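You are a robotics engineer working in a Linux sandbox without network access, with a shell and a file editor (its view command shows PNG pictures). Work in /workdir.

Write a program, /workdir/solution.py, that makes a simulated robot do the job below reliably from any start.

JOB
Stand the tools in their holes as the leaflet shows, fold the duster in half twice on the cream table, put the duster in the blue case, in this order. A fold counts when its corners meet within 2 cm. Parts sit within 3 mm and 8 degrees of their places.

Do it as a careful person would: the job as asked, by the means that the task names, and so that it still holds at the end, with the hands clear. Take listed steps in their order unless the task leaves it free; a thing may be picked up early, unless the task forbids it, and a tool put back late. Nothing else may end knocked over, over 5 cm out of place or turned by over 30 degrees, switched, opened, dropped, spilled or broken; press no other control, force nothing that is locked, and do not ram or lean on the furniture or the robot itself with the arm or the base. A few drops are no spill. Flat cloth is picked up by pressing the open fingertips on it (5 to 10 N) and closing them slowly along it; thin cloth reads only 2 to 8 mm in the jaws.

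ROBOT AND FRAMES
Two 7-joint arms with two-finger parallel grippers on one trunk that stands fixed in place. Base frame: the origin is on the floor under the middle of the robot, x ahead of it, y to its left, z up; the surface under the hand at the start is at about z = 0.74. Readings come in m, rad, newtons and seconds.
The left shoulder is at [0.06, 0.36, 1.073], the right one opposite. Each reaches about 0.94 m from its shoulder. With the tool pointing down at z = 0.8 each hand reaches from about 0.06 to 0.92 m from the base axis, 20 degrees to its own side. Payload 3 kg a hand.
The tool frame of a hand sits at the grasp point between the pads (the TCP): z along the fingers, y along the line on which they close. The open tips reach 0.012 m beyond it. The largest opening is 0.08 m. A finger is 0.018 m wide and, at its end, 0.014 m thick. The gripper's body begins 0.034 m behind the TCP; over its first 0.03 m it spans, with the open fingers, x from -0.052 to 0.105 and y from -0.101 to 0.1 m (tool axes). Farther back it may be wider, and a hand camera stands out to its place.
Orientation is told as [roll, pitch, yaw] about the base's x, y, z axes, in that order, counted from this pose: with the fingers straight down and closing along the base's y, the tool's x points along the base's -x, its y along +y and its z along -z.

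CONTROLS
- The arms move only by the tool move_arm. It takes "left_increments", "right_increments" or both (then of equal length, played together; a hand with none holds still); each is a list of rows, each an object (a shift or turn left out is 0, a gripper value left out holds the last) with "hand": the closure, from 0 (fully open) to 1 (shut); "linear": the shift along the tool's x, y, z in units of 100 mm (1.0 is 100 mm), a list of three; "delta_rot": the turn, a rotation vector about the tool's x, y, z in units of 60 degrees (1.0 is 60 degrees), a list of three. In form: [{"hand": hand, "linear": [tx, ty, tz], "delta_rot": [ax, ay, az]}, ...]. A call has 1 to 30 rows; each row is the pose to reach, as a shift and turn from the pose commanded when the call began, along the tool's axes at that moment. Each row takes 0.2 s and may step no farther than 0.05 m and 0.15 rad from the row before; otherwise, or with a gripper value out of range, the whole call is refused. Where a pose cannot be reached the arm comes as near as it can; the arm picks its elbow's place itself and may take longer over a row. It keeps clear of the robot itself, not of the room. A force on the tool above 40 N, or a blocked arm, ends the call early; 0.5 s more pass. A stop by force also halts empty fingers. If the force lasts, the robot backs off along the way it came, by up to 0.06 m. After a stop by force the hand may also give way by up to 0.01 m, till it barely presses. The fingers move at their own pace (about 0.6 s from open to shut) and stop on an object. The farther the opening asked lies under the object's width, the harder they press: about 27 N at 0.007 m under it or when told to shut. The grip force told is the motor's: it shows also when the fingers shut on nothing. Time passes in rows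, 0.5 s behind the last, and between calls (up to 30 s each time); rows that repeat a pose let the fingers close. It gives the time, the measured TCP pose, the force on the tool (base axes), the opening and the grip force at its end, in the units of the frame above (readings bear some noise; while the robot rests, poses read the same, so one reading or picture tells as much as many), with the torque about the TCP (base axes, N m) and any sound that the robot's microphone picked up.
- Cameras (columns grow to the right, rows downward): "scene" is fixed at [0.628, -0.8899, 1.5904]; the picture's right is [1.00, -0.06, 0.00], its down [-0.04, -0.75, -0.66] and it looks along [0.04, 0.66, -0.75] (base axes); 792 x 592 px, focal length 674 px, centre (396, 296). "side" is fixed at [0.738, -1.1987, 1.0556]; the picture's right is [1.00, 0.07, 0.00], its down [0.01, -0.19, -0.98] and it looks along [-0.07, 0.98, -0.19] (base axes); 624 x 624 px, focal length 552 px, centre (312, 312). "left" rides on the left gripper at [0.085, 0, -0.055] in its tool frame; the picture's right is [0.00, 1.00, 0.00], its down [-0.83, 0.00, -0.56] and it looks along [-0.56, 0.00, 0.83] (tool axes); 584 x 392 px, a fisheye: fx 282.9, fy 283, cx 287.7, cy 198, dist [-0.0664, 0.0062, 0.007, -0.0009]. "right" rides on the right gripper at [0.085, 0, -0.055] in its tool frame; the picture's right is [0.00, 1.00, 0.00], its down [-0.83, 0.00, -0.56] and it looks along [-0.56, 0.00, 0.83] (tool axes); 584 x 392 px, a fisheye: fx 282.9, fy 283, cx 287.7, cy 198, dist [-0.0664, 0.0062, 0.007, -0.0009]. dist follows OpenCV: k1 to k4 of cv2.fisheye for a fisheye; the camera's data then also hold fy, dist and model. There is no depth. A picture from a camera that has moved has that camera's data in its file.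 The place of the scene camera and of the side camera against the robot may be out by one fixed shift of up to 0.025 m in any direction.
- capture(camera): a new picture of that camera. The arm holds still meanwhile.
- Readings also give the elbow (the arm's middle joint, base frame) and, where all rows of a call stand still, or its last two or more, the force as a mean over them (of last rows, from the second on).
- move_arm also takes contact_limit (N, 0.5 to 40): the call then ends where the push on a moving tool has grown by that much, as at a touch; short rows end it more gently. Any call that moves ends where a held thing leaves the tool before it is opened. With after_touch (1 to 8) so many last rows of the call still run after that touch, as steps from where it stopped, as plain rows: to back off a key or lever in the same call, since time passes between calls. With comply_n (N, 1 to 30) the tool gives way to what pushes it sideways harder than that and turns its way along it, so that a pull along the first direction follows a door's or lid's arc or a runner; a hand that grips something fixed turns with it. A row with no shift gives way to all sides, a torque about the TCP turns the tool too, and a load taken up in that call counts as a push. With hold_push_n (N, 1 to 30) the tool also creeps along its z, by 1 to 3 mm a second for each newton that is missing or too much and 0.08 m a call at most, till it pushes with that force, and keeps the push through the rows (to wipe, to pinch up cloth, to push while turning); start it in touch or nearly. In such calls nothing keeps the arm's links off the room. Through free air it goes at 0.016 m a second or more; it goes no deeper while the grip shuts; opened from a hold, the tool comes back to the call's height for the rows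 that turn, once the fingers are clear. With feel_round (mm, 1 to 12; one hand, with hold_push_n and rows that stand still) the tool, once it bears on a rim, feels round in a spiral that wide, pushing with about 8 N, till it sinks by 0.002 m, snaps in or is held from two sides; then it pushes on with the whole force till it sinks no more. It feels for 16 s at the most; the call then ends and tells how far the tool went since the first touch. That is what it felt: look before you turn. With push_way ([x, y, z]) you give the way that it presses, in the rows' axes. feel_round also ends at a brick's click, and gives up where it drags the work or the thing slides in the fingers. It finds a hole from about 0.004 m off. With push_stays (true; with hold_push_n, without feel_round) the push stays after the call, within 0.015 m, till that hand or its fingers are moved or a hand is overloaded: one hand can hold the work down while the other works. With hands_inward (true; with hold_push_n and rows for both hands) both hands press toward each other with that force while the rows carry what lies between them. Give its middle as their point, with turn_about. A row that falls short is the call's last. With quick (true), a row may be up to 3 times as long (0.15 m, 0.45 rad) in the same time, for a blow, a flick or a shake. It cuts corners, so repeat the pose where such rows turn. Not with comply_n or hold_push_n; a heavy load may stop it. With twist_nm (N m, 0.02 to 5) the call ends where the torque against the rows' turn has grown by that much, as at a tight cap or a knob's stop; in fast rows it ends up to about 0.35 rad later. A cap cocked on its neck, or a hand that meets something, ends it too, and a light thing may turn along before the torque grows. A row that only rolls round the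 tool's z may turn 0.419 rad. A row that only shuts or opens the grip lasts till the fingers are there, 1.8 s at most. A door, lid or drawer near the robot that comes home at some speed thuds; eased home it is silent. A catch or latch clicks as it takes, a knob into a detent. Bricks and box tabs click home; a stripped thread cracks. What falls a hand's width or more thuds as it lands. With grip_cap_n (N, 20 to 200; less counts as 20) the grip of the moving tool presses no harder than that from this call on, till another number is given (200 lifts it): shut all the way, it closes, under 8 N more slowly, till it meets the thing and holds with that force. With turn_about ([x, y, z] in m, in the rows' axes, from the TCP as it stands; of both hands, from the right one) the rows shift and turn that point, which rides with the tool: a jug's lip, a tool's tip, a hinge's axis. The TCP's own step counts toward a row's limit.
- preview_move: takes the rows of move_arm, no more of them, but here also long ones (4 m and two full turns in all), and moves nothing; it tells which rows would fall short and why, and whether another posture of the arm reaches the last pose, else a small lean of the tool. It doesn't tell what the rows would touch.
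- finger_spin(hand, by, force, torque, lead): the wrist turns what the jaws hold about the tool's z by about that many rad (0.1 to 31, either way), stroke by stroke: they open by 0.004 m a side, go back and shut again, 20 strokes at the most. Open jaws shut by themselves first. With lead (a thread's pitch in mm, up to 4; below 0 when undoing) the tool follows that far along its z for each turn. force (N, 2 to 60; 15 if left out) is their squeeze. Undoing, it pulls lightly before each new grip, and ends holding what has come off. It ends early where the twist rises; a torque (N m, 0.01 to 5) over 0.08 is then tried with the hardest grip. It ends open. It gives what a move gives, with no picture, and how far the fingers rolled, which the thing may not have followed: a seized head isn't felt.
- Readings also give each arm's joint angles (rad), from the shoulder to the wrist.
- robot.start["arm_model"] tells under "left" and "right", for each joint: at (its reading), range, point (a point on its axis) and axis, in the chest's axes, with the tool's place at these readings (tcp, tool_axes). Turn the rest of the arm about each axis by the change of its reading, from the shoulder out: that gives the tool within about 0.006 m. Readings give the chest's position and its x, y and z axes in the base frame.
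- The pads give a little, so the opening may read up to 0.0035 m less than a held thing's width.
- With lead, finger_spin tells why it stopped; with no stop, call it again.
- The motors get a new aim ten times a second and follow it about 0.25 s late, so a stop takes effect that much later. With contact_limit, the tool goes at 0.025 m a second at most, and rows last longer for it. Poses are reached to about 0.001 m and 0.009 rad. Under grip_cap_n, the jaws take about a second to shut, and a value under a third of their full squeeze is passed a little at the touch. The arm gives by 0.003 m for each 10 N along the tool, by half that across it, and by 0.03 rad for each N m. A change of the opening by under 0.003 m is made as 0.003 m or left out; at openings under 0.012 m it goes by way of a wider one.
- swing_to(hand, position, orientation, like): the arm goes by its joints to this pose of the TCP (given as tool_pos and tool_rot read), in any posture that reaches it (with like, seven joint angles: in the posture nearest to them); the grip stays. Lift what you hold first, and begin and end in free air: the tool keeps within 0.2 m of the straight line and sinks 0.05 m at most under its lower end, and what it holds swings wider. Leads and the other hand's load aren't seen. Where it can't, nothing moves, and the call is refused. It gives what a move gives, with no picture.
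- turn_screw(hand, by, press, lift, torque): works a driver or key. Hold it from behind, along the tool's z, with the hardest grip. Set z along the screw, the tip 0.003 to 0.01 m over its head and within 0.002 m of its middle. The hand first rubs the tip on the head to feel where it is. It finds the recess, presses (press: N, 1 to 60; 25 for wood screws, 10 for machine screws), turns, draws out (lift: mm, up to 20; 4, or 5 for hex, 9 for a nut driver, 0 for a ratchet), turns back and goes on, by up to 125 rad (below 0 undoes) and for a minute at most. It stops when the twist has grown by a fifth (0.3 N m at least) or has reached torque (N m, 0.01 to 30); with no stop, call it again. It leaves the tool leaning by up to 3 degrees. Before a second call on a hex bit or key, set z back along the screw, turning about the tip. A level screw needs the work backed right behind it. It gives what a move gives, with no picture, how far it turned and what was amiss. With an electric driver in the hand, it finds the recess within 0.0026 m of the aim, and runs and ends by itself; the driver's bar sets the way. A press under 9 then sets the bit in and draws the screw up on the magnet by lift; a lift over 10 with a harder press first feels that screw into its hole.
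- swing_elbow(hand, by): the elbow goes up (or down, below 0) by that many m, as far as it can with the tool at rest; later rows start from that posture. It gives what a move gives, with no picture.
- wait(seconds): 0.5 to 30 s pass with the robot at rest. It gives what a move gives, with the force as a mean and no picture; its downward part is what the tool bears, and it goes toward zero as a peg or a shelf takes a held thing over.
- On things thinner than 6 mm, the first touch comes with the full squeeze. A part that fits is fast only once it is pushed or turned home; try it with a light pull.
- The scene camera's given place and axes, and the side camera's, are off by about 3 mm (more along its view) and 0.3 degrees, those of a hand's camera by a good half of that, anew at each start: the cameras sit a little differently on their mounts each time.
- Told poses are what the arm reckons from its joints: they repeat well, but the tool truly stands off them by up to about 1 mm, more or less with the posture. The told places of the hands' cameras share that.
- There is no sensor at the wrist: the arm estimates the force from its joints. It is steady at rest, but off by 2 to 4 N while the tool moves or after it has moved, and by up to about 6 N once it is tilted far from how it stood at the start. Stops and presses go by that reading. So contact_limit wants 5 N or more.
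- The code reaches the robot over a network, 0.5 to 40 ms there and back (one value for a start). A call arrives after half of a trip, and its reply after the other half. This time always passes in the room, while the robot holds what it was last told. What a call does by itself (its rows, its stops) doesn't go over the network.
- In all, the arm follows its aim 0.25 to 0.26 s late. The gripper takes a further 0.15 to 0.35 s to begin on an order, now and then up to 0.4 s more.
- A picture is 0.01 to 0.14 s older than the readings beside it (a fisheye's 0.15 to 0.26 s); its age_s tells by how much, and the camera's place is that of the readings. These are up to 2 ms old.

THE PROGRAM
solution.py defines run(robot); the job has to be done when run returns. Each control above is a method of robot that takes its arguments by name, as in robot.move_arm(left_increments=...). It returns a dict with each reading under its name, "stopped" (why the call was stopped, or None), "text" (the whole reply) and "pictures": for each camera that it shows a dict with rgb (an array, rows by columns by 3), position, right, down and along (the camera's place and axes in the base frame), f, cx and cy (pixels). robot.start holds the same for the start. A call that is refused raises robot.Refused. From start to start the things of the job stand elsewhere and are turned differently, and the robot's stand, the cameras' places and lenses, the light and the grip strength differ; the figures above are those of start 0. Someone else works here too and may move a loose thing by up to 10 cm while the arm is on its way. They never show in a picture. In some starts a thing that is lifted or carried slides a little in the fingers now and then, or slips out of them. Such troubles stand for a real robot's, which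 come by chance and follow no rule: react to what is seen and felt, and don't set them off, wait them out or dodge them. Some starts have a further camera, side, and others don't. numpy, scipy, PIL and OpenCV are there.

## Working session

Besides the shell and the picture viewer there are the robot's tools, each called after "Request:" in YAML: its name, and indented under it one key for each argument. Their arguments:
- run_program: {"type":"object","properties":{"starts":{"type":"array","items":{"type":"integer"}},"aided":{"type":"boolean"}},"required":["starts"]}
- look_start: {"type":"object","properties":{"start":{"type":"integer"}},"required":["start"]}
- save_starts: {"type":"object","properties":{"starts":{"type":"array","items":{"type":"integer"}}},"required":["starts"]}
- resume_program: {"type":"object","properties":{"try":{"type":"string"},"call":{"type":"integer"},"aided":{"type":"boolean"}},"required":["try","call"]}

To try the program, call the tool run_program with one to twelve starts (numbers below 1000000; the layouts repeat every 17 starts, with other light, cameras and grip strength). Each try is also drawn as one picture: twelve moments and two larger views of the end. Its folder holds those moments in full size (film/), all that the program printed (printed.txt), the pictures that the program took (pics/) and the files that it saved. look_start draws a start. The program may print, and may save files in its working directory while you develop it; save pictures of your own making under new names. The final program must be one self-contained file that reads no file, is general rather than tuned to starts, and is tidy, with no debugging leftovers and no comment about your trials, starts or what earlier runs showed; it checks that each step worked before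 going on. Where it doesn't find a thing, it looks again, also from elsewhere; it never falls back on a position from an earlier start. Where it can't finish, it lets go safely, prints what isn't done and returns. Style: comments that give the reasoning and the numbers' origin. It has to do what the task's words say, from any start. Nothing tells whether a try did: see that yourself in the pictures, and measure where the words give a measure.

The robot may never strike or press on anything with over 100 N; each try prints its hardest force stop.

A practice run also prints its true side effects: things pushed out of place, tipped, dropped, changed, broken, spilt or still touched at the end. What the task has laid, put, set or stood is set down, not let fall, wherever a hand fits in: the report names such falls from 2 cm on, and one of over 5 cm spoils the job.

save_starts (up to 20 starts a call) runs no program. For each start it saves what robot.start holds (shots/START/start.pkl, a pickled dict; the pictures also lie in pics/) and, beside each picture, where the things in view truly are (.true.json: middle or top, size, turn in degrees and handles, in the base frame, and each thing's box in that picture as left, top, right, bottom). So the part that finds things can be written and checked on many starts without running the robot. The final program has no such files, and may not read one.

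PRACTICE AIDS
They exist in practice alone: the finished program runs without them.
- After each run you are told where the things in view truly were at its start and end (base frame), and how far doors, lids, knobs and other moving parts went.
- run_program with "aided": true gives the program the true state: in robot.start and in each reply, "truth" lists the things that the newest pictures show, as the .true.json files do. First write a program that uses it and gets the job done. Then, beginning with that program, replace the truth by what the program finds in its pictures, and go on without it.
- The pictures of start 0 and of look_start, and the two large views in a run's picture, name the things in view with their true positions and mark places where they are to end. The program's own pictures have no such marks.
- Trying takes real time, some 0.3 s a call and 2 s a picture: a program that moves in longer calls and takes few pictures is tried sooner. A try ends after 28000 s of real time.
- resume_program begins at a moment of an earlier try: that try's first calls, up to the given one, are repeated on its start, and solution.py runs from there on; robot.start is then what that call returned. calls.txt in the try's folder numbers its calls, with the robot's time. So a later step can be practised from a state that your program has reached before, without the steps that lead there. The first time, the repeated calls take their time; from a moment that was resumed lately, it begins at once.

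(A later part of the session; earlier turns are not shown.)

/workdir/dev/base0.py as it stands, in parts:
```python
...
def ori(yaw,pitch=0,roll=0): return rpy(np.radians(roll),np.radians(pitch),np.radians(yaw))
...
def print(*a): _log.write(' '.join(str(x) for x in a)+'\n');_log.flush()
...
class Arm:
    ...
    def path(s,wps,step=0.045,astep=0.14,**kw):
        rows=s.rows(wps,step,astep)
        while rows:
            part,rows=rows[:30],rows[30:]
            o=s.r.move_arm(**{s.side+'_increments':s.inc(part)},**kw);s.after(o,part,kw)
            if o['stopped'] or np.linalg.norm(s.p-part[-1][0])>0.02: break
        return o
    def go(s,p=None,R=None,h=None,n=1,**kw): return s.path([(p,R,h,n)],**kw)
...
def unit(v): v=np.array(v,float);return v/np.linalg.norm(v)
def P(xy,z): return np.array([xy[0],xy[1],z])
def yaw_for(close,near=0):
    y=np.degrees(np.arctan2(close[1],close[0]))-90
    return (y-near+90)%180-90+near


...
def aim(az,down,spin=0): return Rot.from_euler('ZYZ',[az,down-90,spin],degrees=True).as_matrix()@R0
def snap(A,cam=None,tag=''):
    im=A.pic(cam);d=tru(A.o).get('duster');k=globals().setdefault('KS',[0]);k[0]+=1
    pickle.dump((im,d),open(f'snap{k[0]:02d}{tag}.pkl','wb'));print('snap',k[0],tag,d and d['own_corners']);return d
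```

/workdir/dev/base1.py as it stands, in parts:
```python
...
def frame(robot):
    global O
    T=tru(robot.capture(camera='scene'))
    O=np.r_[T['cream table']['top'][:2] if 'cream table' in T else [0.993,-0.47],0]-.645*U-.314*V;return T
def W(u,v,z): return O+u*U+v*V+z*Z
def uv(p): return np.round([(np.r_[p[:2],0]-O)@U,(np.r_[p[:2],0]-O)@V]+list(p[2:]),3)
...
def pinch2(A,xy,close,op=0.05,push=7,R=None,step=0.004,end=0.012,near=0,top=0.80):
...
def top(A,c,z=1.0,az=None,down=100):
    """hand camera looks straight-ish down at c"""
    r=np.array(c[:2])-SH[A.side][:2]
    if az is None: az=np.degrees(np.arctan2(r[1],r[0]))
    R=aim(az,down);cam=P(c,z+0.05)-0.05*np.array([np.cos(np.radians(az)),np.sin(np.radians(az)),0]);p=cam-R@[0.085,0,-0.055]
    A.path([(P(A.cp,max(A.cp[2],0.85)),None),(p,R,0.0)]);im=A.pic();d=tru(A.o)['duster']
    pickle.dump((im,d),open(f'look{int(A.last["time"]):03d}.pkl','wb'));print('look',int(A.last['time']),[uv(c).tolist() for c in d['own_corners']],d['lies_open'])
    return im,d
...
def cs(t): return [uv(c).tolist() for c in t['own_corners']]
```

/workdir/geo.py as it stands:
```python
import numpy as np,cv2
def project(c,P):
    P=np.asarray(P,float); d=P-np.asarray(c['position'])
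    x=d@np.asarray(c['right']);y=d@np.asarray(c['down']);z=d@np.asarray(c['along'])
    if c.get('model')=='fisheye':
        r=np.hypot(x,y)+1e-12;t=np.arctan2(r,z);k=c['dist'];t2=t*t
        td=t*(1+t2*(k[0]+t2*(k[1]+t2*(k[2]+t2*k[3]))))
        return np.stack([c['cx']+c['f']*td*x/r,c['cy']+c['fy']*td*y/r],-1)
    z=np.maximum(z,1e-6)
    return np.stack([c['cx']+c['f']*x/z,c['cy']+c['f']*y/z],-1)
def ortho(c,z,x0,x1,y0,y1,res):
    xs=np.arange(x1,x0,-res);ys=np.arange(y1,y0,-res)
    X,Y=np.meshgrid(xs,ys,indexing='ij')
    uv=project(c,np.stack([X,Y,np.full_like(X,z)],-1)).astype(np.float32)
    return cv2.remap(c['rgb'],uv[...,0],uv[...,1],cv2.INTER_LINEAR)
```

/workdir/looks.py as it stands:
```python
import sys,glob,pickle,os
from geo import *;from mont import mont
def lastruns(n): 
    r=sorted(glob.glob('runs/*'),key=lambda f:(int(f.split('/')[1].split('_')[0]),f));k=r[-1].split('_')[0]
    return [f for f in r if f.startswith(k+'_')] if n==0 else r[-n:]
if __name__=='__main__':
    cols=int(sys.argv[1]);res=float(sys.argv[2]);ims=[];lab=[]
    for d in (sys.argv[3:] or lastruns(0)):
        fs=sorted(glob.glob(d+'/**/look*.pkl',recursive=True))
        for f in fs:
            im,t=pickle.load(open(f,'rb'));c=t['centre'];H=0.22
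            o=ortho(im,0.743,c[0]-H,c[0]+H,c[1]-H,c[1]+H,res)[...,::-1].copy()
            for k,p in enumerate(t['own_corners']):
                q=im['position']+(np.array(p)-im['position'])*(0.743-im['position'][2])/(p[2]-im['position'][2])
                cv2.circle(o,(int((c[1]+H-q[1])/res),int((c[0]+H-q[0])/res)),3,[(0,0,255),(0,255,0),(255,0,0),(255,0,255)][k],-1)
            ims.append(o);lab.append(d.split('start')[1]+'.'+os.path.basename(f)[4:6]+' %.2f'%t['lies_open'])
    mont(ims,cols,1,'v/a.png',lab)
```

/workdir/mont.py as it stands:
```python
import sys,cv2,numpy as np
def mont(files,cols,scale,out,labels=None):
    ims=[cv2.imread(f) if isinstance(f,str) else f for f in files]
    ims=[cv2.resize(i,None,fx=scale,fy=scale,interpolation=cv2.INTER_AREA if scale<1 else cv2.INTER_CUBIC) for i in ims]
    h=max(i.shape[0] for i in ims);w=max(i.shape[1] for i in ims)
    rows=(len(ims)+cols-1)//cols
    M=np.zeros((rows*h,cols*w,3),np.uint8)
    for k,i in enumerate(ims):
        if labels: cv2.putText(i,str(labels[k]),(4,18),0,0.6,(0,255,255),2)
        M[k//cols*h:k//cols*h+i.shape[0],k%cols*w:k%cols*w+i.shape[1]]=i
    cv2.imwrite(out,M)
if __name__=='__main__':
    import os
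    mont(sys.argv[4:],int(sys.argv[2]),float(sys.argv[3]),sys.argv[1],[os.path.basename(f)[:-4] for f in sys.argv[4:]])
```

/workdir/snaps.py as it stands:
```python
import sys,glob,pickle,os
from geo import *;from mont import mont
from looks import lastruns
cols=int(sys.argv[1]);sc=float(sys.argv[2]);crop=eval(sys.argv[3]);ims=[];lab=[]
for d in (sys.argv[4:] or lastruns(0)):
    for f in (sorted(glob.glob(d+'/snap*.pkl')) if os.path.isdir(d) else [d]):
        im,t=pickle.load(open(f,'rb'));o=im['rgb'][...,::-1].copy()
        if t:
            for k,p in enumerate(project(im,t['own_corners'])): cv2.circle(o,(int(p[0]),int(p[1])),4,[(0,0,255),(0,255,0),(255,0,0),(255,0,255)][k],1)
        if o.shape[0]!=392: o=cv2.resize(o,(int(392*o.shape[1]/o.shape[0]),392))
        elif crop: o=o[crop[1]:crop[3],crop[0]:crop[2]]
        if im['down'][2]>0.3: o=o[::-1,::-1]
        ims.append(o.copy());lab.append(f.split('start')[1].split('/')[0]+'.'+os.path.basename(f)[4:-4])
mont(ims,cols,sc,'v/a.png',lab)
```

View /workdir/v/a.png

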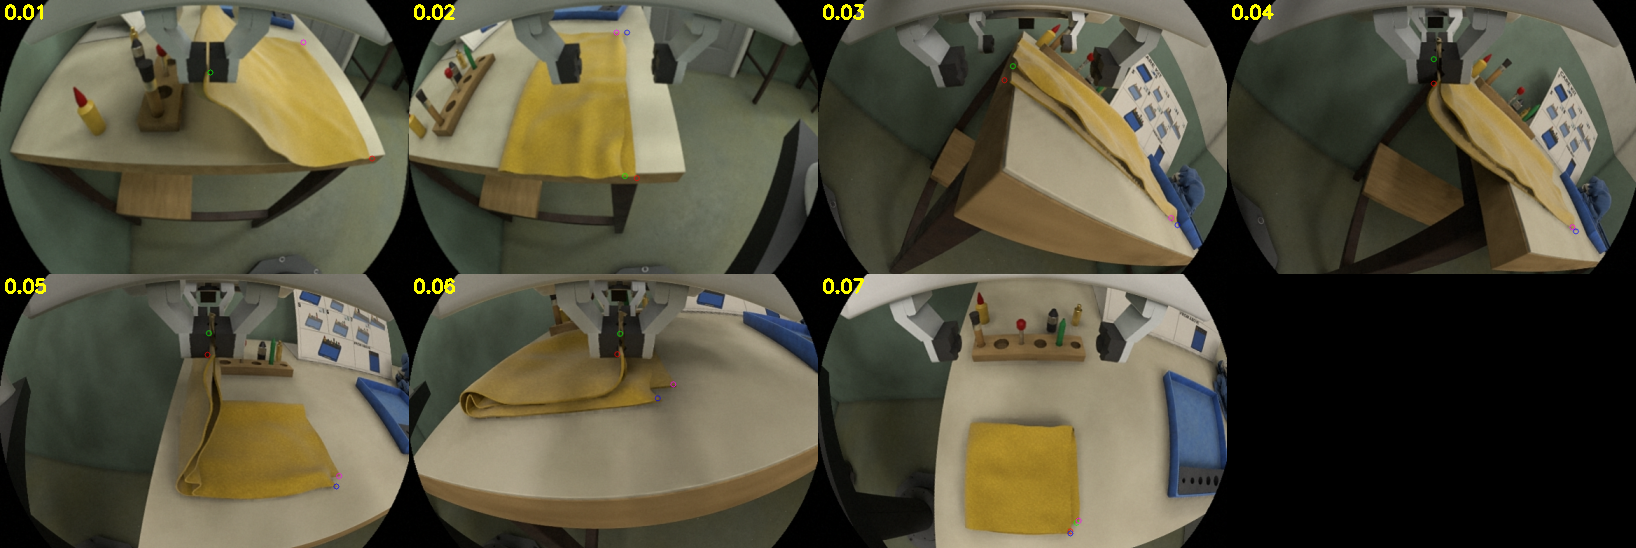

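```bash
cd /workdir; ls runs/018_start0/film; tail -3 runs/018_start0/calls.txt; python3 - <<'E'
import cv2,glob
from mont import mont
f=sorted(glob.glob('runs/018_start0/film/*'))
mont([cv2.imread(x)[0:480,50:550] for x in f[7:10]],3,0.9,'v/b.png')
E
```

```text
00_125s.png
01_134s.png
02_134s.png
03_134s.png
04_144s.png
05_152s.png
06_152s.png
07_161s.png
08_171s.png
09_181s.png
10_181s.png
11_188s.png
84 188.3 s move_arm
85 188.3 s capture
86 188.4 s capture
```

View /workdir/v/b.png

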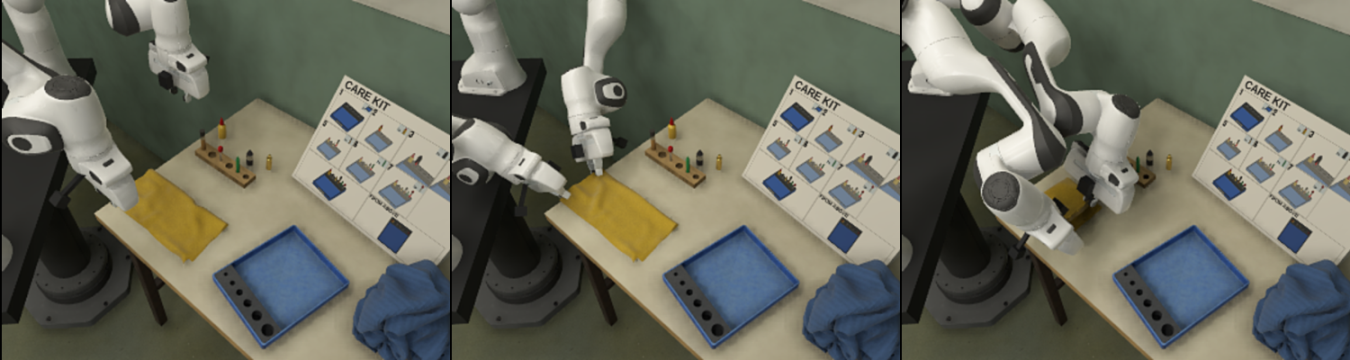

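```bash
cd /workdir
cat > dev/e5.py <<'E'
def run(robot):
    T=frame(robot)
    A=Arm(robot,'right');L=Arm(robot,'left');print(A.q,L.q);print(T['duster'])
    Q=np.array([uv(c) for c in T['duster']['corners']]);Q=Q[np.argsort(Q[:,0])];n=Q[:2].mean(0);R2=aim(45,90);print(Q)
    print('pinch',pinch2(A,W(n[0]+0.004,n[1],0)[:2],None,0.07,R=R2));snap(A)
    A.path([(W(n[0]+0.02,n[1],0.81),None),(W(n[0]+0.10,n[1],0.89),None),(W(n[0]+0.11,n[1],0.92),None)],step=0.02);t=snap(A);print(cs(t),A.w)
    L.go(W(-0.1,0.2,0.86),aim(-45,60));snap(L)
    c=np.array(T['blue case']['centre']);ci=np.array(T['blue case inside']['top']);s=unit(np.r_[(c-ci)[:2],0]);t=np.cross(Z,s);t*=np.sign(t@U)
    R=ori(yaw_for(t,45))
    A.path([(P(ci-0.14*t,0.90),R),(P(ci-0.13*t,0.865),None)],step=0.02);A.path([(P(ci-0.02*t,0.82),None),(P(ci+0.04*t,0.785),None),(P(ci+0.057*t,0.765),None)],step=0.012);t=snap(A);print(cs(t),A.w)
    A.path([(None,None,0.7,4),(P(A.cp,0.86),None,None,4)]);im,t=top(A,ci,0.93,az=20);snap(A);print(t['corners'],ci)
E
cat dev/base0.py dev/base1.py dev/e5.py > solution.py
```

```text
(no output)
```

Request:
resume_program:
  try: "018_start0"
  call: 86
  aided: true

```text
start 0: the program ran to its end; ended at 216 s after 16 calls; force stops 0; side effects: none; picture: runs/019_start0/film.png
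truly, at the start (base frame, m): blue case middle [0.539, -0.242, 0.753], turned 122.0 degrees; oiler middle [0.638, 0.034, 0.778], turned -115.0 degrees; drill chuck middle [0.712, -0.083, 0.766], turned 164.0 degrees; brass arbor middle [0.765, -0.104, 0.767], turned 131.0 degrees; chip brush middle [0.583, -0.033, 0.787], turned -45.0 degrees; marking crayon middle [0.677, -0.127, 0.781], turned -45.0 degrees; tommy bar middle [0.631, -0.081, 0.778], turned -45.0 degrees; duster middle [0.742, -0.396, 0.761], its own corners [[0.752, -0.294, 0.741], [0.797, -0.377, 0.741], [0.753, -0.467, 0.789], [0.679, -0.347, 0.75]], 22% lying open; cream table top [0.993, -0.47, 0.74], turned -45.0 degrees; blue case inside top [0.558, -0.23, 0.744], turned 122.0 degrees; tool block middle [0.641, -0.091, 0.749], turned -45.0 degrees
truly, at the end (base frame, m): blue case middle [0.755, -0.459, 0.753], turned 122.0 degrees; oiler middle [0.638, 0.034, 0.778], turned -115.0 degrees; drill chuck middle [0.712, -0.083, 0.766], turned 164.0 degrees; brass arbor middle [0.765, -0.104, 0.767], turned 131.0 degrees; chip brush middle [0.583, -0.033, 0.787], turned -45.0 degrees; marking crayon middle [0.677, -0.127, 0.781], turned -45.0 degrees; tommy bar middle [0.631, -0.081, 0.778], turned -45.0 degrees; duster middle [0.774, -0.443, 0.75], its own corners [[0.685, -0.464, 0.746], [0.689, -0.422, 0.745], [0.667, -0.408, 0.748], [0.685, -0.396, 0.767]], 30% lying open; cream table top [0.993, -0.47, 0.74], turned -45.0 degrees; blue case inside top [0.775, -0.447, 0.744], turned 122.0 degrees; blue work t-shirt middle [1.004, -0.569, 0.784], its own corners (two of the hem, then the upper outer ends) [[0.944, -0.64, 0.743], [0.999, -0.549, 0.742], [1.034, -0.714, 0.752], [0.914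, -0.575, 0.741]], the middle of its top edge [1.103, -0.515, 0.745], 12% lying open; tool block middle [0.641, -0.091, 0.749], turned -45.0 degrees; leaflet middle [1.028, -0.249, 0.873], turned -53.0 degrees
```

```bash
cd /workdir; cat runs/019*/log.txt | grep -v -e snap | cut -c1-300; python3 snaps.py 3 0.8 None
```

```text
[-1.384, -1.218, 1.538, 2.199, 1.098, 1.454, -1.171] [-1.288, 0.833, 1.785, 2.395, -0.466, 1.236, -1.436]
{'name': 'duster', 'centre': [0.479, -0.234, 0.746], 'corners': [[0.379, -0.231, 0.744], [0.467, -0.335, 0.744], [0.579, -0.235, 0.741], [0.483, -0.127, 0.745]], 'top_z': 0.771, 'own_corners': [[0.469, -0.33, 0.753], [0.484, -0.332, 0.741], [0.467, -0.335, 0.744], [0.488, -0.332, 0.741]], 'lies_open
[[0.042 0.049 0.744]
 [0.042 0.196 0.745]
 [0.178 0.038 0.744]
 [0.186 0.187 0.741]]
pinch (np.float64(0.7561), 0.0694, 0.0105)
[[0.175, 0.044, 0.806], [0.156, 0.061, 0.778], [0.156, 0.062, 0.748], [0.15, 0.086, 0.741]] 0.0065
[[0.423, 0.1, 0.746], [0.395, 0.133, 0.745], [0.369, 0.127, 0.748], [0.374, 0.148, 0.768]] 0.0078
look 215 [[0.423, 0.1, 0.746], [0.396, 0.133, 0.745], [0.371, 0.127, 0.748], [0.375, 0.149, 0.767]] 0.3
[[0.667, -0.408, 0.748], [0.75, -0.544, 0.749], [0.875, -0.468, 0.759], [0.792, -0.329, 0.768]] [ 0.775 -0.447  0.744]
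```

```bash
cd /workdir; ls; cat dev/base0.py
```

```text
dev
geo.py
ik.py
looks.py
mont.py
pics
runs
shots
show.sh
snaps.py
solution.py
start0
tr.py
v
zoom.py
import time, pickle
import numpy as np, cv2
from scipy.spatial.transform import Rotation as Rot
R0=np.diag([-1.,1,-1])
def rpy(r,p,y): return Rot.from_euler('xyz',[r,p,y]).as_matrix()@R0
def ori(yaw,pitch=0,roll=0): return rpy(np.radians(roll),np.radians(pitch),np.radians(yaw))
VERB=False
_log=open('log.txt','w')
def print(*a): _log.write(' '.join(str(x) for x in a)+'\n');_log.flush()
SH={'right':np.array([0.06,-0.36,1.073]),'left':np.array([0.06,0.36,1.073])}
def stretch(p,R,side='right'):
    z=R[:,2];d=np.array(p)-0.207*z-SH[side];a=d@z
    return np.hypot(a,np.linalg.norm(d-a*z)-0.088)
def lean(p,R,side='right',lim=0.70):
    r=np.array(p)-SH[side];ax=np.array([r[1],-r[0],0]);ax/=np.linalg.norm(ax)
    for a in range(0,70,2):
        R1=Rot.from_rotvec(ax*np.radians(a)).as_matrix()@R
        if stretch(p,R1,side)<lim: break
    return R1
class Arm:
    def __init__(s,robot,side):
        s.r=robot;s.side=side;s.last=robot.start
        if side+'_tool_pos' not in robot.start: s.last=robot.wait(seconds=0.5)
        s.take(s.last);s.cp,s.cR=s.p.copy(),s.R.copy()
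    def take(s,o):
        s.last=o;s.p=np.array(o[s.side+'_tool_pos']);s.R=rpy(*o[s.side+'_tool_rot']);s.w=o[s.side+'_width'];s.F=np.array(o[s.side+'_ft_force']);s.q=o[s.side+'_joint angles']
    def rows(s,wps,step=0.045,astep=0.14):
        rows=[];p,R=s.cp,s.cR
        for w in wps:
            p1=p if w[0] is None else np.array(w[0],float);R1=R if w[1] is None else w[1];h=w[2] if len(w)>2 else None
            rv=Rot.from_matrix(R.T@R1).as_rotvec()
            n=max(1,int(np.ceil(np.linalg.norm(p1-p)/step)),int(np.ceil(np.linalg.norm(rv)/astep)),w[3] if len(w)>3 else 1)
            for i in range(1,n+1): rows.append((p+(p1-p)*i/n,R@Rot.from_rotvec(rv*i/n).as_matrix(),h))
            p,R=p1,R1
        return rows
    def inc(s,part):
        inc=[]
        for p,R,h in part:
            d={'linear':(s.cR.T@(p-s.cp)*10).tolist(),'delta_rot':(Rot.from_matrix(s.cR.T@R).as_rotvec()/np.radians(60)).tolist()}
            if h is not None: d['hand']=float(h)
            inc.append(d)
        return inc
    def after(s,o,part,kw):
        s.take(o);e=s.p-part[-1][0];ae=np.degrees(np.linalg.norm(Rot.from_matrix(s.R.T@part[-1][1]).as_rotvec()))
        bad=np.linalg.norm(e)>0.008 or ae>2
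        if VERB or (bad and not kw) or (o['stopped'] and 'contact_limit' not in kw): print(f"[{o['time']:.1f}] {s.side} n={len(part)} p={s.p} err={np.round(e*1000,1)} aerr={ae:.2f} w={s.w} F={s.F} stop={str(o['stopped'])[:90]}")
        if o['stopped'] or 'hold_push_n' in kw or bad: s.cp,s.cR=s.p.copy(),s.R.copy()
        else: s.cp,s.cR=part[-1][0],part[-1][1]
    def path(s,wps,step=0.045,astep=0.14,**kw):
        rows=s.rows(wps,step,astep)
        while rows:
            part,rows=rows[:30],rows[30:]
            o=s.r.move_arm(**{s.side+'_increments':s.inc(part)},**kw);s.after(o,part,kw)
            if o['stopped'] or np.linalg.norm(s.p-part[-1][0])>0.02: break
        return o
    def go(s,p=None,R=None,h=None,n=1,**kw): return s.path([(p,R,h,n)],**kw)
    def pic(s,cam=None):
        cam=cam or s.side;o=s.r.capture(camera=cam);s.o=o;return o['pictures'][cam]
def both(A,wa,B,wb,**kw):
    ra,rb=A.rows(wa),B.rows(wb);n=max(len(ra),len(rb));ra+=ra[-1:]*(n-len(ra));rb+=rb[-1:]*(n-len(rb))
    for i in range(0,n,30):
        o=A.r.move_arm(**{A.side+'_increments':A.inc(ra[i:i+30]),B.side+'_increments':B.inc(rb[i:i+30])},**kw);A.after(o,ra[i:i+30],kw);B.after(o,rb[i:i+30],kw)
def tru(o): return {t['name']:t for t in o['truth']}
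def unit(v): v=np.array(v,float);return v/np.linalg.norm(v)
def P(xy,z): return np.array([xy[0],xy[1],z])
def yaw_for(close,near=0):
    y=np.degrees(np.arctan2(close[1],close[0]))-90
    return (y-near+90)%180-90+near


def pinch(A,xy,close,op=0.03,push=7,R=None):
    h=1-op/0.08
    if R is None:
        R=ori(yaw_for(close))
        if stretch(P(xy,0.755),R,A.side)>0.708:
            d=np.array(xy)-SH[A.side][:2];R=lean(P(xy,0.755),ori(np.degrees(np.arctan2(d[1],d[0]))),A.side,0.708)
    A.path([(P(A.cp,max(A.cp[2],0.81)),None),(P(xy,0.81),R,h),(P(xy,0.768),None,h)])
    A.go(P(xy,0.745),contact_limit=6);z=A.p[2];w0=A.w
    n=int(np.ceil((op-0.013)/0.0032));way=(A.cR.T@[0,0,-1.]).tolist()
    A.path([(None,None,h,2)]+[(None,None,1-x/0.08) for x in np.linspace(op,0.013,n+1)[1:]]+[(None,None,1-0.013/0.08,1),(None,None,1,3)],hold_push_n=push,push_way=way)
    if A.last['stopped']: A.path([(None,None,1,3)],hold_push_n=push,push_way=way)
    print('pinch',np.round(xy,3),'z',z,A.p[2],'w',w0,A.w,'F',A.F)
    return A.w
def look(A,c):
    r=np.array(c)-SH['right'][:2];az=np.degrees(np.arctan2(r[1],r[0]));p=SH['right'][:2]+unit(r)*min(np.linalg.norm(r)-0.06,0.70)
    A.path([(P(A.cp,max(A.cp[2],0.82)),None),(P(p,0.99),ori(az,15),0.0)]);im=A.pic();d=tru(A.o)['duster'];print(d['own_corners'],d['lies_open'],{k:v for k,v in d.items() if k not in('name','centre','corners','top_z','own_corners','lies_open')})
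    k=globals().setdefault('K',[0]);k[0]+=1
    pickle.dump((im,d),open(f'look{k[0]:02d}.pkl','wb'))
    return d
def aim(az,down,spin=0): return Rot.from_euler('ZYZ',[az,down-90,spin],degrees=True).as_matrix()@R0
def snap(A,cam=None,tag=''):
    im=A.pic(cam);d=tru(A.o).get('duster');k=globals().setdefault('KS',[0]);k[0]+=1
    pickle.dump((im,d),open(f'snap{k[0]:02d}{tag}.pkl','wb'));print('snap',k[0],tag,d and d['own_corners']);return d
```

```bash
cd /workdir; cat dev/base1.py; echo ------; cat dev/e4.py; echo ------; cat dev/e5.py
```

```text
U=np.array([1,-1,0])/2**.5;V=np.array([1,1,0])/2**.5;Z=np.array([0,0,1.])
def frame(robot):
    global O
    T=tru(robot.capture(camera='scene'))
    O=np.r_[T['cream table']['top'][:2] if 'cream table' in T else [0.993,-0.47],0]-.645*U-.314*V;return T
def W(u,v,z): return O+u*U+v*V+z*Z
def uv(p): return np.round([(np.r_[p[:2],0]-O)@U,(np.r_[p[:2],0]-O)@V]+list(p[2:]),3)
def project(c,P):
    P=np.asarray(P,float); d=P-np.asarray(c['position'])
    x=d@np.asarray(c['right']);y=d@np.asarray(c['down']);z=d@np.asarray(c['along'])
    if c.get('model')=='fisheye':
        r=np.hypot(x,y)+1e-12;t=np.arctan2(r,z);k=c['dist'];t2=t*t
        td=t*(1+t2*(k[0]+t2*(k[1]+t2*(k[2]+t2*k[3]))))
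        return np.stack([c['cx']+c['f']*td*x/r,c['cy']+c['fy']*td*y/r],-1)
    z=np.maximum(z,1e-6)
    return np.stack([c['cx']+c['f']*x/z,c['cy']+c['f']*y/z],-1)
def yellow(rgb):
    f=rgb.astype(float);return (np.minimum(f[...,0],f[...,1])-f[...,2])/(f[...,0]+f[...,1]+10)>0.22
def bisect(im,c,r=0.035):
    g=np.stack(np.meshgrid(np.arange(-r,r,.001),np.arange(-r,r,.001)),-1).reshape(-1,2);g=g[np.linalg.norm(g,axis=1)<r]
    q=np.round(project(im,np.c_[g+c[:2],np.full(len(g),c[2])])).astype(int);m=yellow(im['rgb'][q[:,1].clip(0,391),q[:,0].clip(0,583)])
    return unit(g[m].mean(0)),m.mean()*360
def rot2(v,a): a=np.radians(a);return np.array([v[0]*np.cos(a)-v[1]*np.sin(a),v[0]*np.sin(a)+v[1]*np.cos(a)])
def pinch2(A,xy,close,op=0.05,push=7,R=None,step=0.004,end=0.012,near=0,top=0.80):
    h=1-op/0.08
    if R is None: R=ori(yaw_for(close,near))
    A.path([(P(xy,top),R,h),(P(xy,0.772),None,h,2),(P(xy,0.764),None,h,2)])
    A.go(P(xy,0.745),contact_limit=6);z=A.p[2];w0=A.w
    n=int(np.ceil((op-end)/step));way=(A.cR.T@[0,0,-1.]).tolist()
    A.path([(None,None,h,2)]+[(None,None,1-x/0.08) for x in np.linspace(op,end,n+1)[1:]]+[(None,None,1,3)],hold_push_n=push,push_way=way)
    if A.last['stopped']: A.path([(None,None,1,3)],hold_push_n=push,push_way=way)
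    return z,w0,A.w
def lf(p,R,side): return lean(p,R,side,0.705)
def top(A,c,z=1.0,az=None,down=100):
    """hand camera looks straight-ish down at c"""
    r=np.array(c[:2])-SH[A.side][:2]
    if az is None: az=np.degrees(np.arctan2(r[1],r[0]))
    R=aim(az,down);cam=P(c,z+0.05)-0.05*np.array([np.cos(np.radians(az)),np.sin(np.radians(az)),0]);p=cam-R@[0.085,0,-0.055]
    A.path([(P(A.cp,max(A.cp[2],0.85)),None),(p,R,0.0)]);im=A.pic();d=tru(A.o)['duster']
    pickle.dump((im,d),open(f'look{int(A.last["time"]):03d}.pkl','wb'));print('look',int(A.last['time']),[uv(c).tolist() for c in d['own_corners']],d['lies_open'])
    return im,d
def cloth_pts(im,c,r=0.3,z=0.745,res=.002):
    g=np.stack(np.meshgrid(np.arange(-r,r,res),np.arange(-r,r,res)),-1).reshape(-1,2)+c[:2]
    q=np.round(project(im,np.c_[g,np.full(len(g),z)])).astype(int);ok=(q[:,0]>=0)&(q[:,0]<584)&(q[:,1]>=0)&(q[:,1]<392)
    m=cv2.morphologyEx(yellow2(im['rgb']).astype(np.uint8),cv2.MORPH_OPEN,np.ones((3,3)));n,lab,st,_=cv2.connectedComponentsWithStats(m);m=lab==1+np.argmax(st[1:,4])
    return g[ok&m[q[:,1].clip(0,391),q[:,0].clip(0,583)]]
def yellow2(rgb):
    f=rgb.astype(float);return ((np.minimum(f[...,0],f[...,1])-f[...,2])/(f[...,0]+f[...,1]+10)>0.2)&(f[...,1]>0.68*f[...,0])&(f[...,0]>f[...,1])
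def handover(robot,A,L,T):
    m=np.array(T['duster']['centre'][:2]);H=np.array([0.55,-0.14])
    A.path([(P(m,0.86),ori(0),0.2),(P(m,0.79),None),(P(m,0.762),None,None,3),(None,None,1,2)]);print('heap',A.w)
    swing(L,P(H+[0.03,0.25],1.05),aim(-100,0),[0.4,0.2,0.15,1.95,1.6,1.0,-2.0])
    A.path([(P(m,1.15),None),(P(H,1.33),aim(60,60))]);robot.wait(seconds=2)
    L.pic();d=tru(L.o)['duster'];C=np.array(d['own_corners']);i=np.argmin(C[:,2]);g=C[i]+[0,0,0.017]
    z=aim(-100,0)[:,2]
    L.path([(g-0.1*z,None),(g+0.003*z,None,None,4),(None,None,1,2)]);print('L',L.w,L.q)
    A.go(h=0,n=2);A.path([(P(H+[-0.02,-0.15],1.3),None),(W(0.35,0.05,1.1),aim(-45,90))])
    L.path([(W(0.0,0.25,1.28),aim(-90,20)),(W(0.0,0.25,1.26),aim(-45,50))])
    return i
def slide(A,T):
    c=np.array(T['blue case']['centre']);s=unit(np.r_[(c-T['blue case inside']['top'])[:2],0]);t=np.cross(Z,s)
    ext=0.12*abs(s@U)+0.096*abs(t@U);du=0.35+ext-uv(c)[0]
    cands=[(c-s*0.1175+t*k*0.06,s) for k in(-1,0,1)]+[(c+k*t*0.0935-s*0.06,t) for k in(-1,1)]
    dist=lambda p:np.linalg.norm((p-SH['right'])[:2])
    g,cl=min(cands,key=lambda a:max(0.3-dist(a[0]),dist(a[0]+du*U)-0.75))
    R=ori(yaw_for(cl,0));A.path([(P(g,0.9),R,0.7),(P(g,0.79),None),(P(g,0.762),None,None,3),(None,None,1,2)]);print('wall',A.w)
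    A.go(P(g,0.7625)+du*U,step=0.02);print('slid',A.F);A.path([(None,None,0.7,2),(P(A.cp,0.88),None)])
    return g,R,du
def taut(A,L,d0):
    """both stand d0 apart along U; pull till the cloth resists"""
    o=A.go(A.cp+0.14*unit(A.cp-L.cp),contact_limit=5,step=0.01);d=np.linalg.norm(A.p-L.p);print('taut',round(d0,3),round(d,3),A.F,L.F,str(o['stopped'])[:40],A.w,L.w)
    A.go(A.cp-0.008*unit(A.cp-L.cp));return d-0.008
def two(A,L,u0,v,z,d,RA,RL,step=0.045,**kw):
    pa,pl=W(u0+d,v,z),W(u0,v,z);n=int(np.ceil(max(np.linalg.norm(pa-A.cp),np.linalg.norm(pl-L.cp))/step))
    n=max(n,len(A.rows([(pa,RA)])),len(L.rows([(pl,RL)])));both(A,[(pa,RA,None,n)],L,[(pl,RL,None,n)],**kw)

def swing(A,p,R,like=None):
    e=Rot.from_matrix(R@R0).as_euler('xyz');kw={} if like is None else {'like':list(like)}
    o=A.r.swing_to(hand=A.side,position=[float(x) for x in p],orientation=[float(x) for x in e],**kw);A.take(o);A.cp,A.cR=A.p.copy(),A.R.copy();print('swing',A.side,A.p,A.q,o['time'],o['stopped'])
def close_look(A,c,az,h=0.16):
    R=aim(az,110);p=P(c,0.745+h)-R@[0.085,0,-0.055];A.path([(P(A.cp,max(A.cp[2],0.83)),None),(p,R,0)]);return snap(A)

def rolled(R,axis,deg): return Rot.from_rotvec(np.array(axis)*np.radians(deg)).as_matrix()@R
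def cs(t): return [uv(c).tolist() for c in t['own_corners']]
------
ROLL=10
def run(robot):
    T=frame(robot)
    A=Arm(robot,'right');L=Arm(robot,'left');RA=RL=aim(-45,90)
    C=np.array(T['duster']['own_corners']);jl=np.argmin(np.linalg.norm(C-L.p,axis=1));jr=np.argmin(np.linalg.norm(C-A.p,axis=1));kl=[(jl+1)%4,(jl+3)%4];kl.remove(jr);kl=kl[0];kr=6-jl-jr-kl
    d=np.linalg.norm(A.p-L.p);u0=uv(L.p)[0];print('d',d)
    two(A,L,u0,0.08,0.95,d,RA,RL);two(A,L,-0.012,0.06,1.05,d,RA,RL);two(A,L,-0.012,-0.06,1.05,d,RA,RL,step=0.03);two(A,L,-0.012,-0.05,0.86,d,RA,RL,step=0.03)
    two(A,L,-0.012,0.12,0.83,d,RA,RL,step=0.02);two(A,L,-0.012,0.28,0.87,d,RA,RL,step=0.02);t=snap(L);C=np.array(t['own_corners']);print(cs(t))
    v=(uv(C[kl])[1]+uv(C[kr])[1])/2;u0=(uv(C[kl])[0]+uv(C[kr])[0]-d)/2
    Rr=rolled(RA,U,ROLL)
    two(A,L,u0,v+0.14,0.865,d,RA,RA,step=0.02);two(A,L,u0,v+0.07,0.80,d,Rr,Rr,step=0.02);two(A,L,u0,v+0.04,0.775,d,Rr,Rr,step=0.01);two(A,L,u0,v+0.012,0.764,d,Rr,Rr,step=0.007)
    both(A,[(None,None,0.5,5),(P(A.cp,0.86),RA,None,4)],L,[(None,None,0.5,5),(P(L.cp,0.86),RA,None,4)]);robot.wait(seconds=1);t=snap(L)
    C=np.array(t['own_corners']);print('FOLD',np.round(C[jl]-C[kl],3),np.round(C[jr]-C[kr],3),cs(t));print('MARK',A.last['time'])
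    fold2(robot,A,L,t)
def fold2(robot,A,L,t):
    C=np.array([uv(c) for c in t['own_corners']]);C=C[np.argsort(C[:,0])];n=C[:2].mean(0);e=C[2:].mean(0);vr=n[1]+0.014;vl=n[1]+0.118
    def RR(roll,ln=22): return rolled(rolled(aim(45,90),U,ln),V,roll),rolled(rolled(aim(-135,90),U,-ln),V,roll)
    def mv(u,z,roll,h=None,step=0.015,dv=0):
        Ra,Rl=RR(roll);pa=W(u,vr-dv,z)-0.012*Ra[:,2];pl=W(u,vl+dv,z)-0.012*Rl[:,2]
        n=max(len(A.rows([(pa,Ra)],step)),len(L.rows([(pl,Rl)],step)));both(A,[(pa,Ra,h,n)],L,[(pl,Rl,h,n)])
    both(A,[(W(0.1,-0.0,0.9),aim(45,90))],L,[(W(-0.05,0.35,0.9),aim(-135,90))])
    mv(-0.04,0.84,-40,0.1,0.04,0.05);mv(-0.04,0.775,-40,None,0.02);mv(-0.003,0.743,-40);print(A.q,L.q);snap(A)
    cl=[(None,None,0.1+0.9*k/5) for k in range(1,6)]+[(None,None,1,2)];both(A,cl,L,cl);print('grip',A.w,L.w,A.F,L.F)
    dl=0.09;f=e[0]-dl
    mv(-0.003-dl,0.76,-40);t=snap(A);print(cs(t));C=np.array([uv(c) for c in t['own_corners']]);C=C[np.argsort(C[:,0])];f=C[2:,0].mean()
    mv(f-0.21,0.83,-20);mv(f-0.135,0.86,0);snap(A);mv(f-0.07,0.80,8);mv(f-0.04,0.775,8,step=0.01);mv(f-0.02,0.762,8,step=0.007);t=snap(A);print(cs(t));print(A.q,L.q)
    both(A,[(None,None,0.5,5),(A.cp+0.02*U+0.02*Z,None,None,2),(P(A.cp-0.04*V,0.86),None,None,3)],L,[(None,None,0.5,5),(L.cp+0.02*U+0.02*Z,None,None,2),(P(L.cp+0.04*V,0.86),None,None,3)])
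    L.go(W(-0.2,0.35,1.0));im,t=top(A,W(0.12,0.15,0),0.95,az=45);snap(A);print('FOLD2',cs(t),'MARK',A.last['time'])
------
def run(robot):
    T=frame(robot)
    A=Arm(robot,'right');L=Arm(robot,'left');print(A.q,L.q);print(T['duster'])
    Q=np.array([uv(c) for c in T['duster']['corners']]);Q=Q[np.argsort(Q[:,0])];n=Q[:2].mean(0);R2=aim(45,90);print(Q)
    print('pinch',pinch2(A,W(n[0]+0.004,n[1],0)[:2],None,0.07,R=R2));snap(A)
    A.path([(W(n[0]+0.02,n[1],0.81),None),(W(n[0]+0.10,n[1],0.89),None),(W(n[0]+0.11,n[1],0.92),None)],step=0.02);t=snap(A);print(cs(t),A.w)
    L.go(W(-0.1,0.2,0.86),aim(-45,60));snap(L)
    c=np.array(T['blue case']['centre']);ci=np.array(T['blue case inside']['top']);s=unit(np.r_[(c-ci)[:2],0]);t=np.cross(Z,s);t*=np.sign(t@U)
    R=ori(yaw_for(t,45))
    A.path([(P(ci-0.14*t,0.90),R),(P(ci-0.13*t,0.865),None)],step=0.02);A.path([(P(ci-0.02*t,0.82),None),(P(ci+0.04*t,0.785),None),(P(ci+0.057*t,0.765),None)],step=0.012);t=snap(A);print(cs(t),A.w)
    A.path([(None,None,0.7,4),(P(A.cp,0.86),None,None,4)]);im,t=top(A,ci,0.93,az=20);snap(A);print(t['corners'],ci)
```

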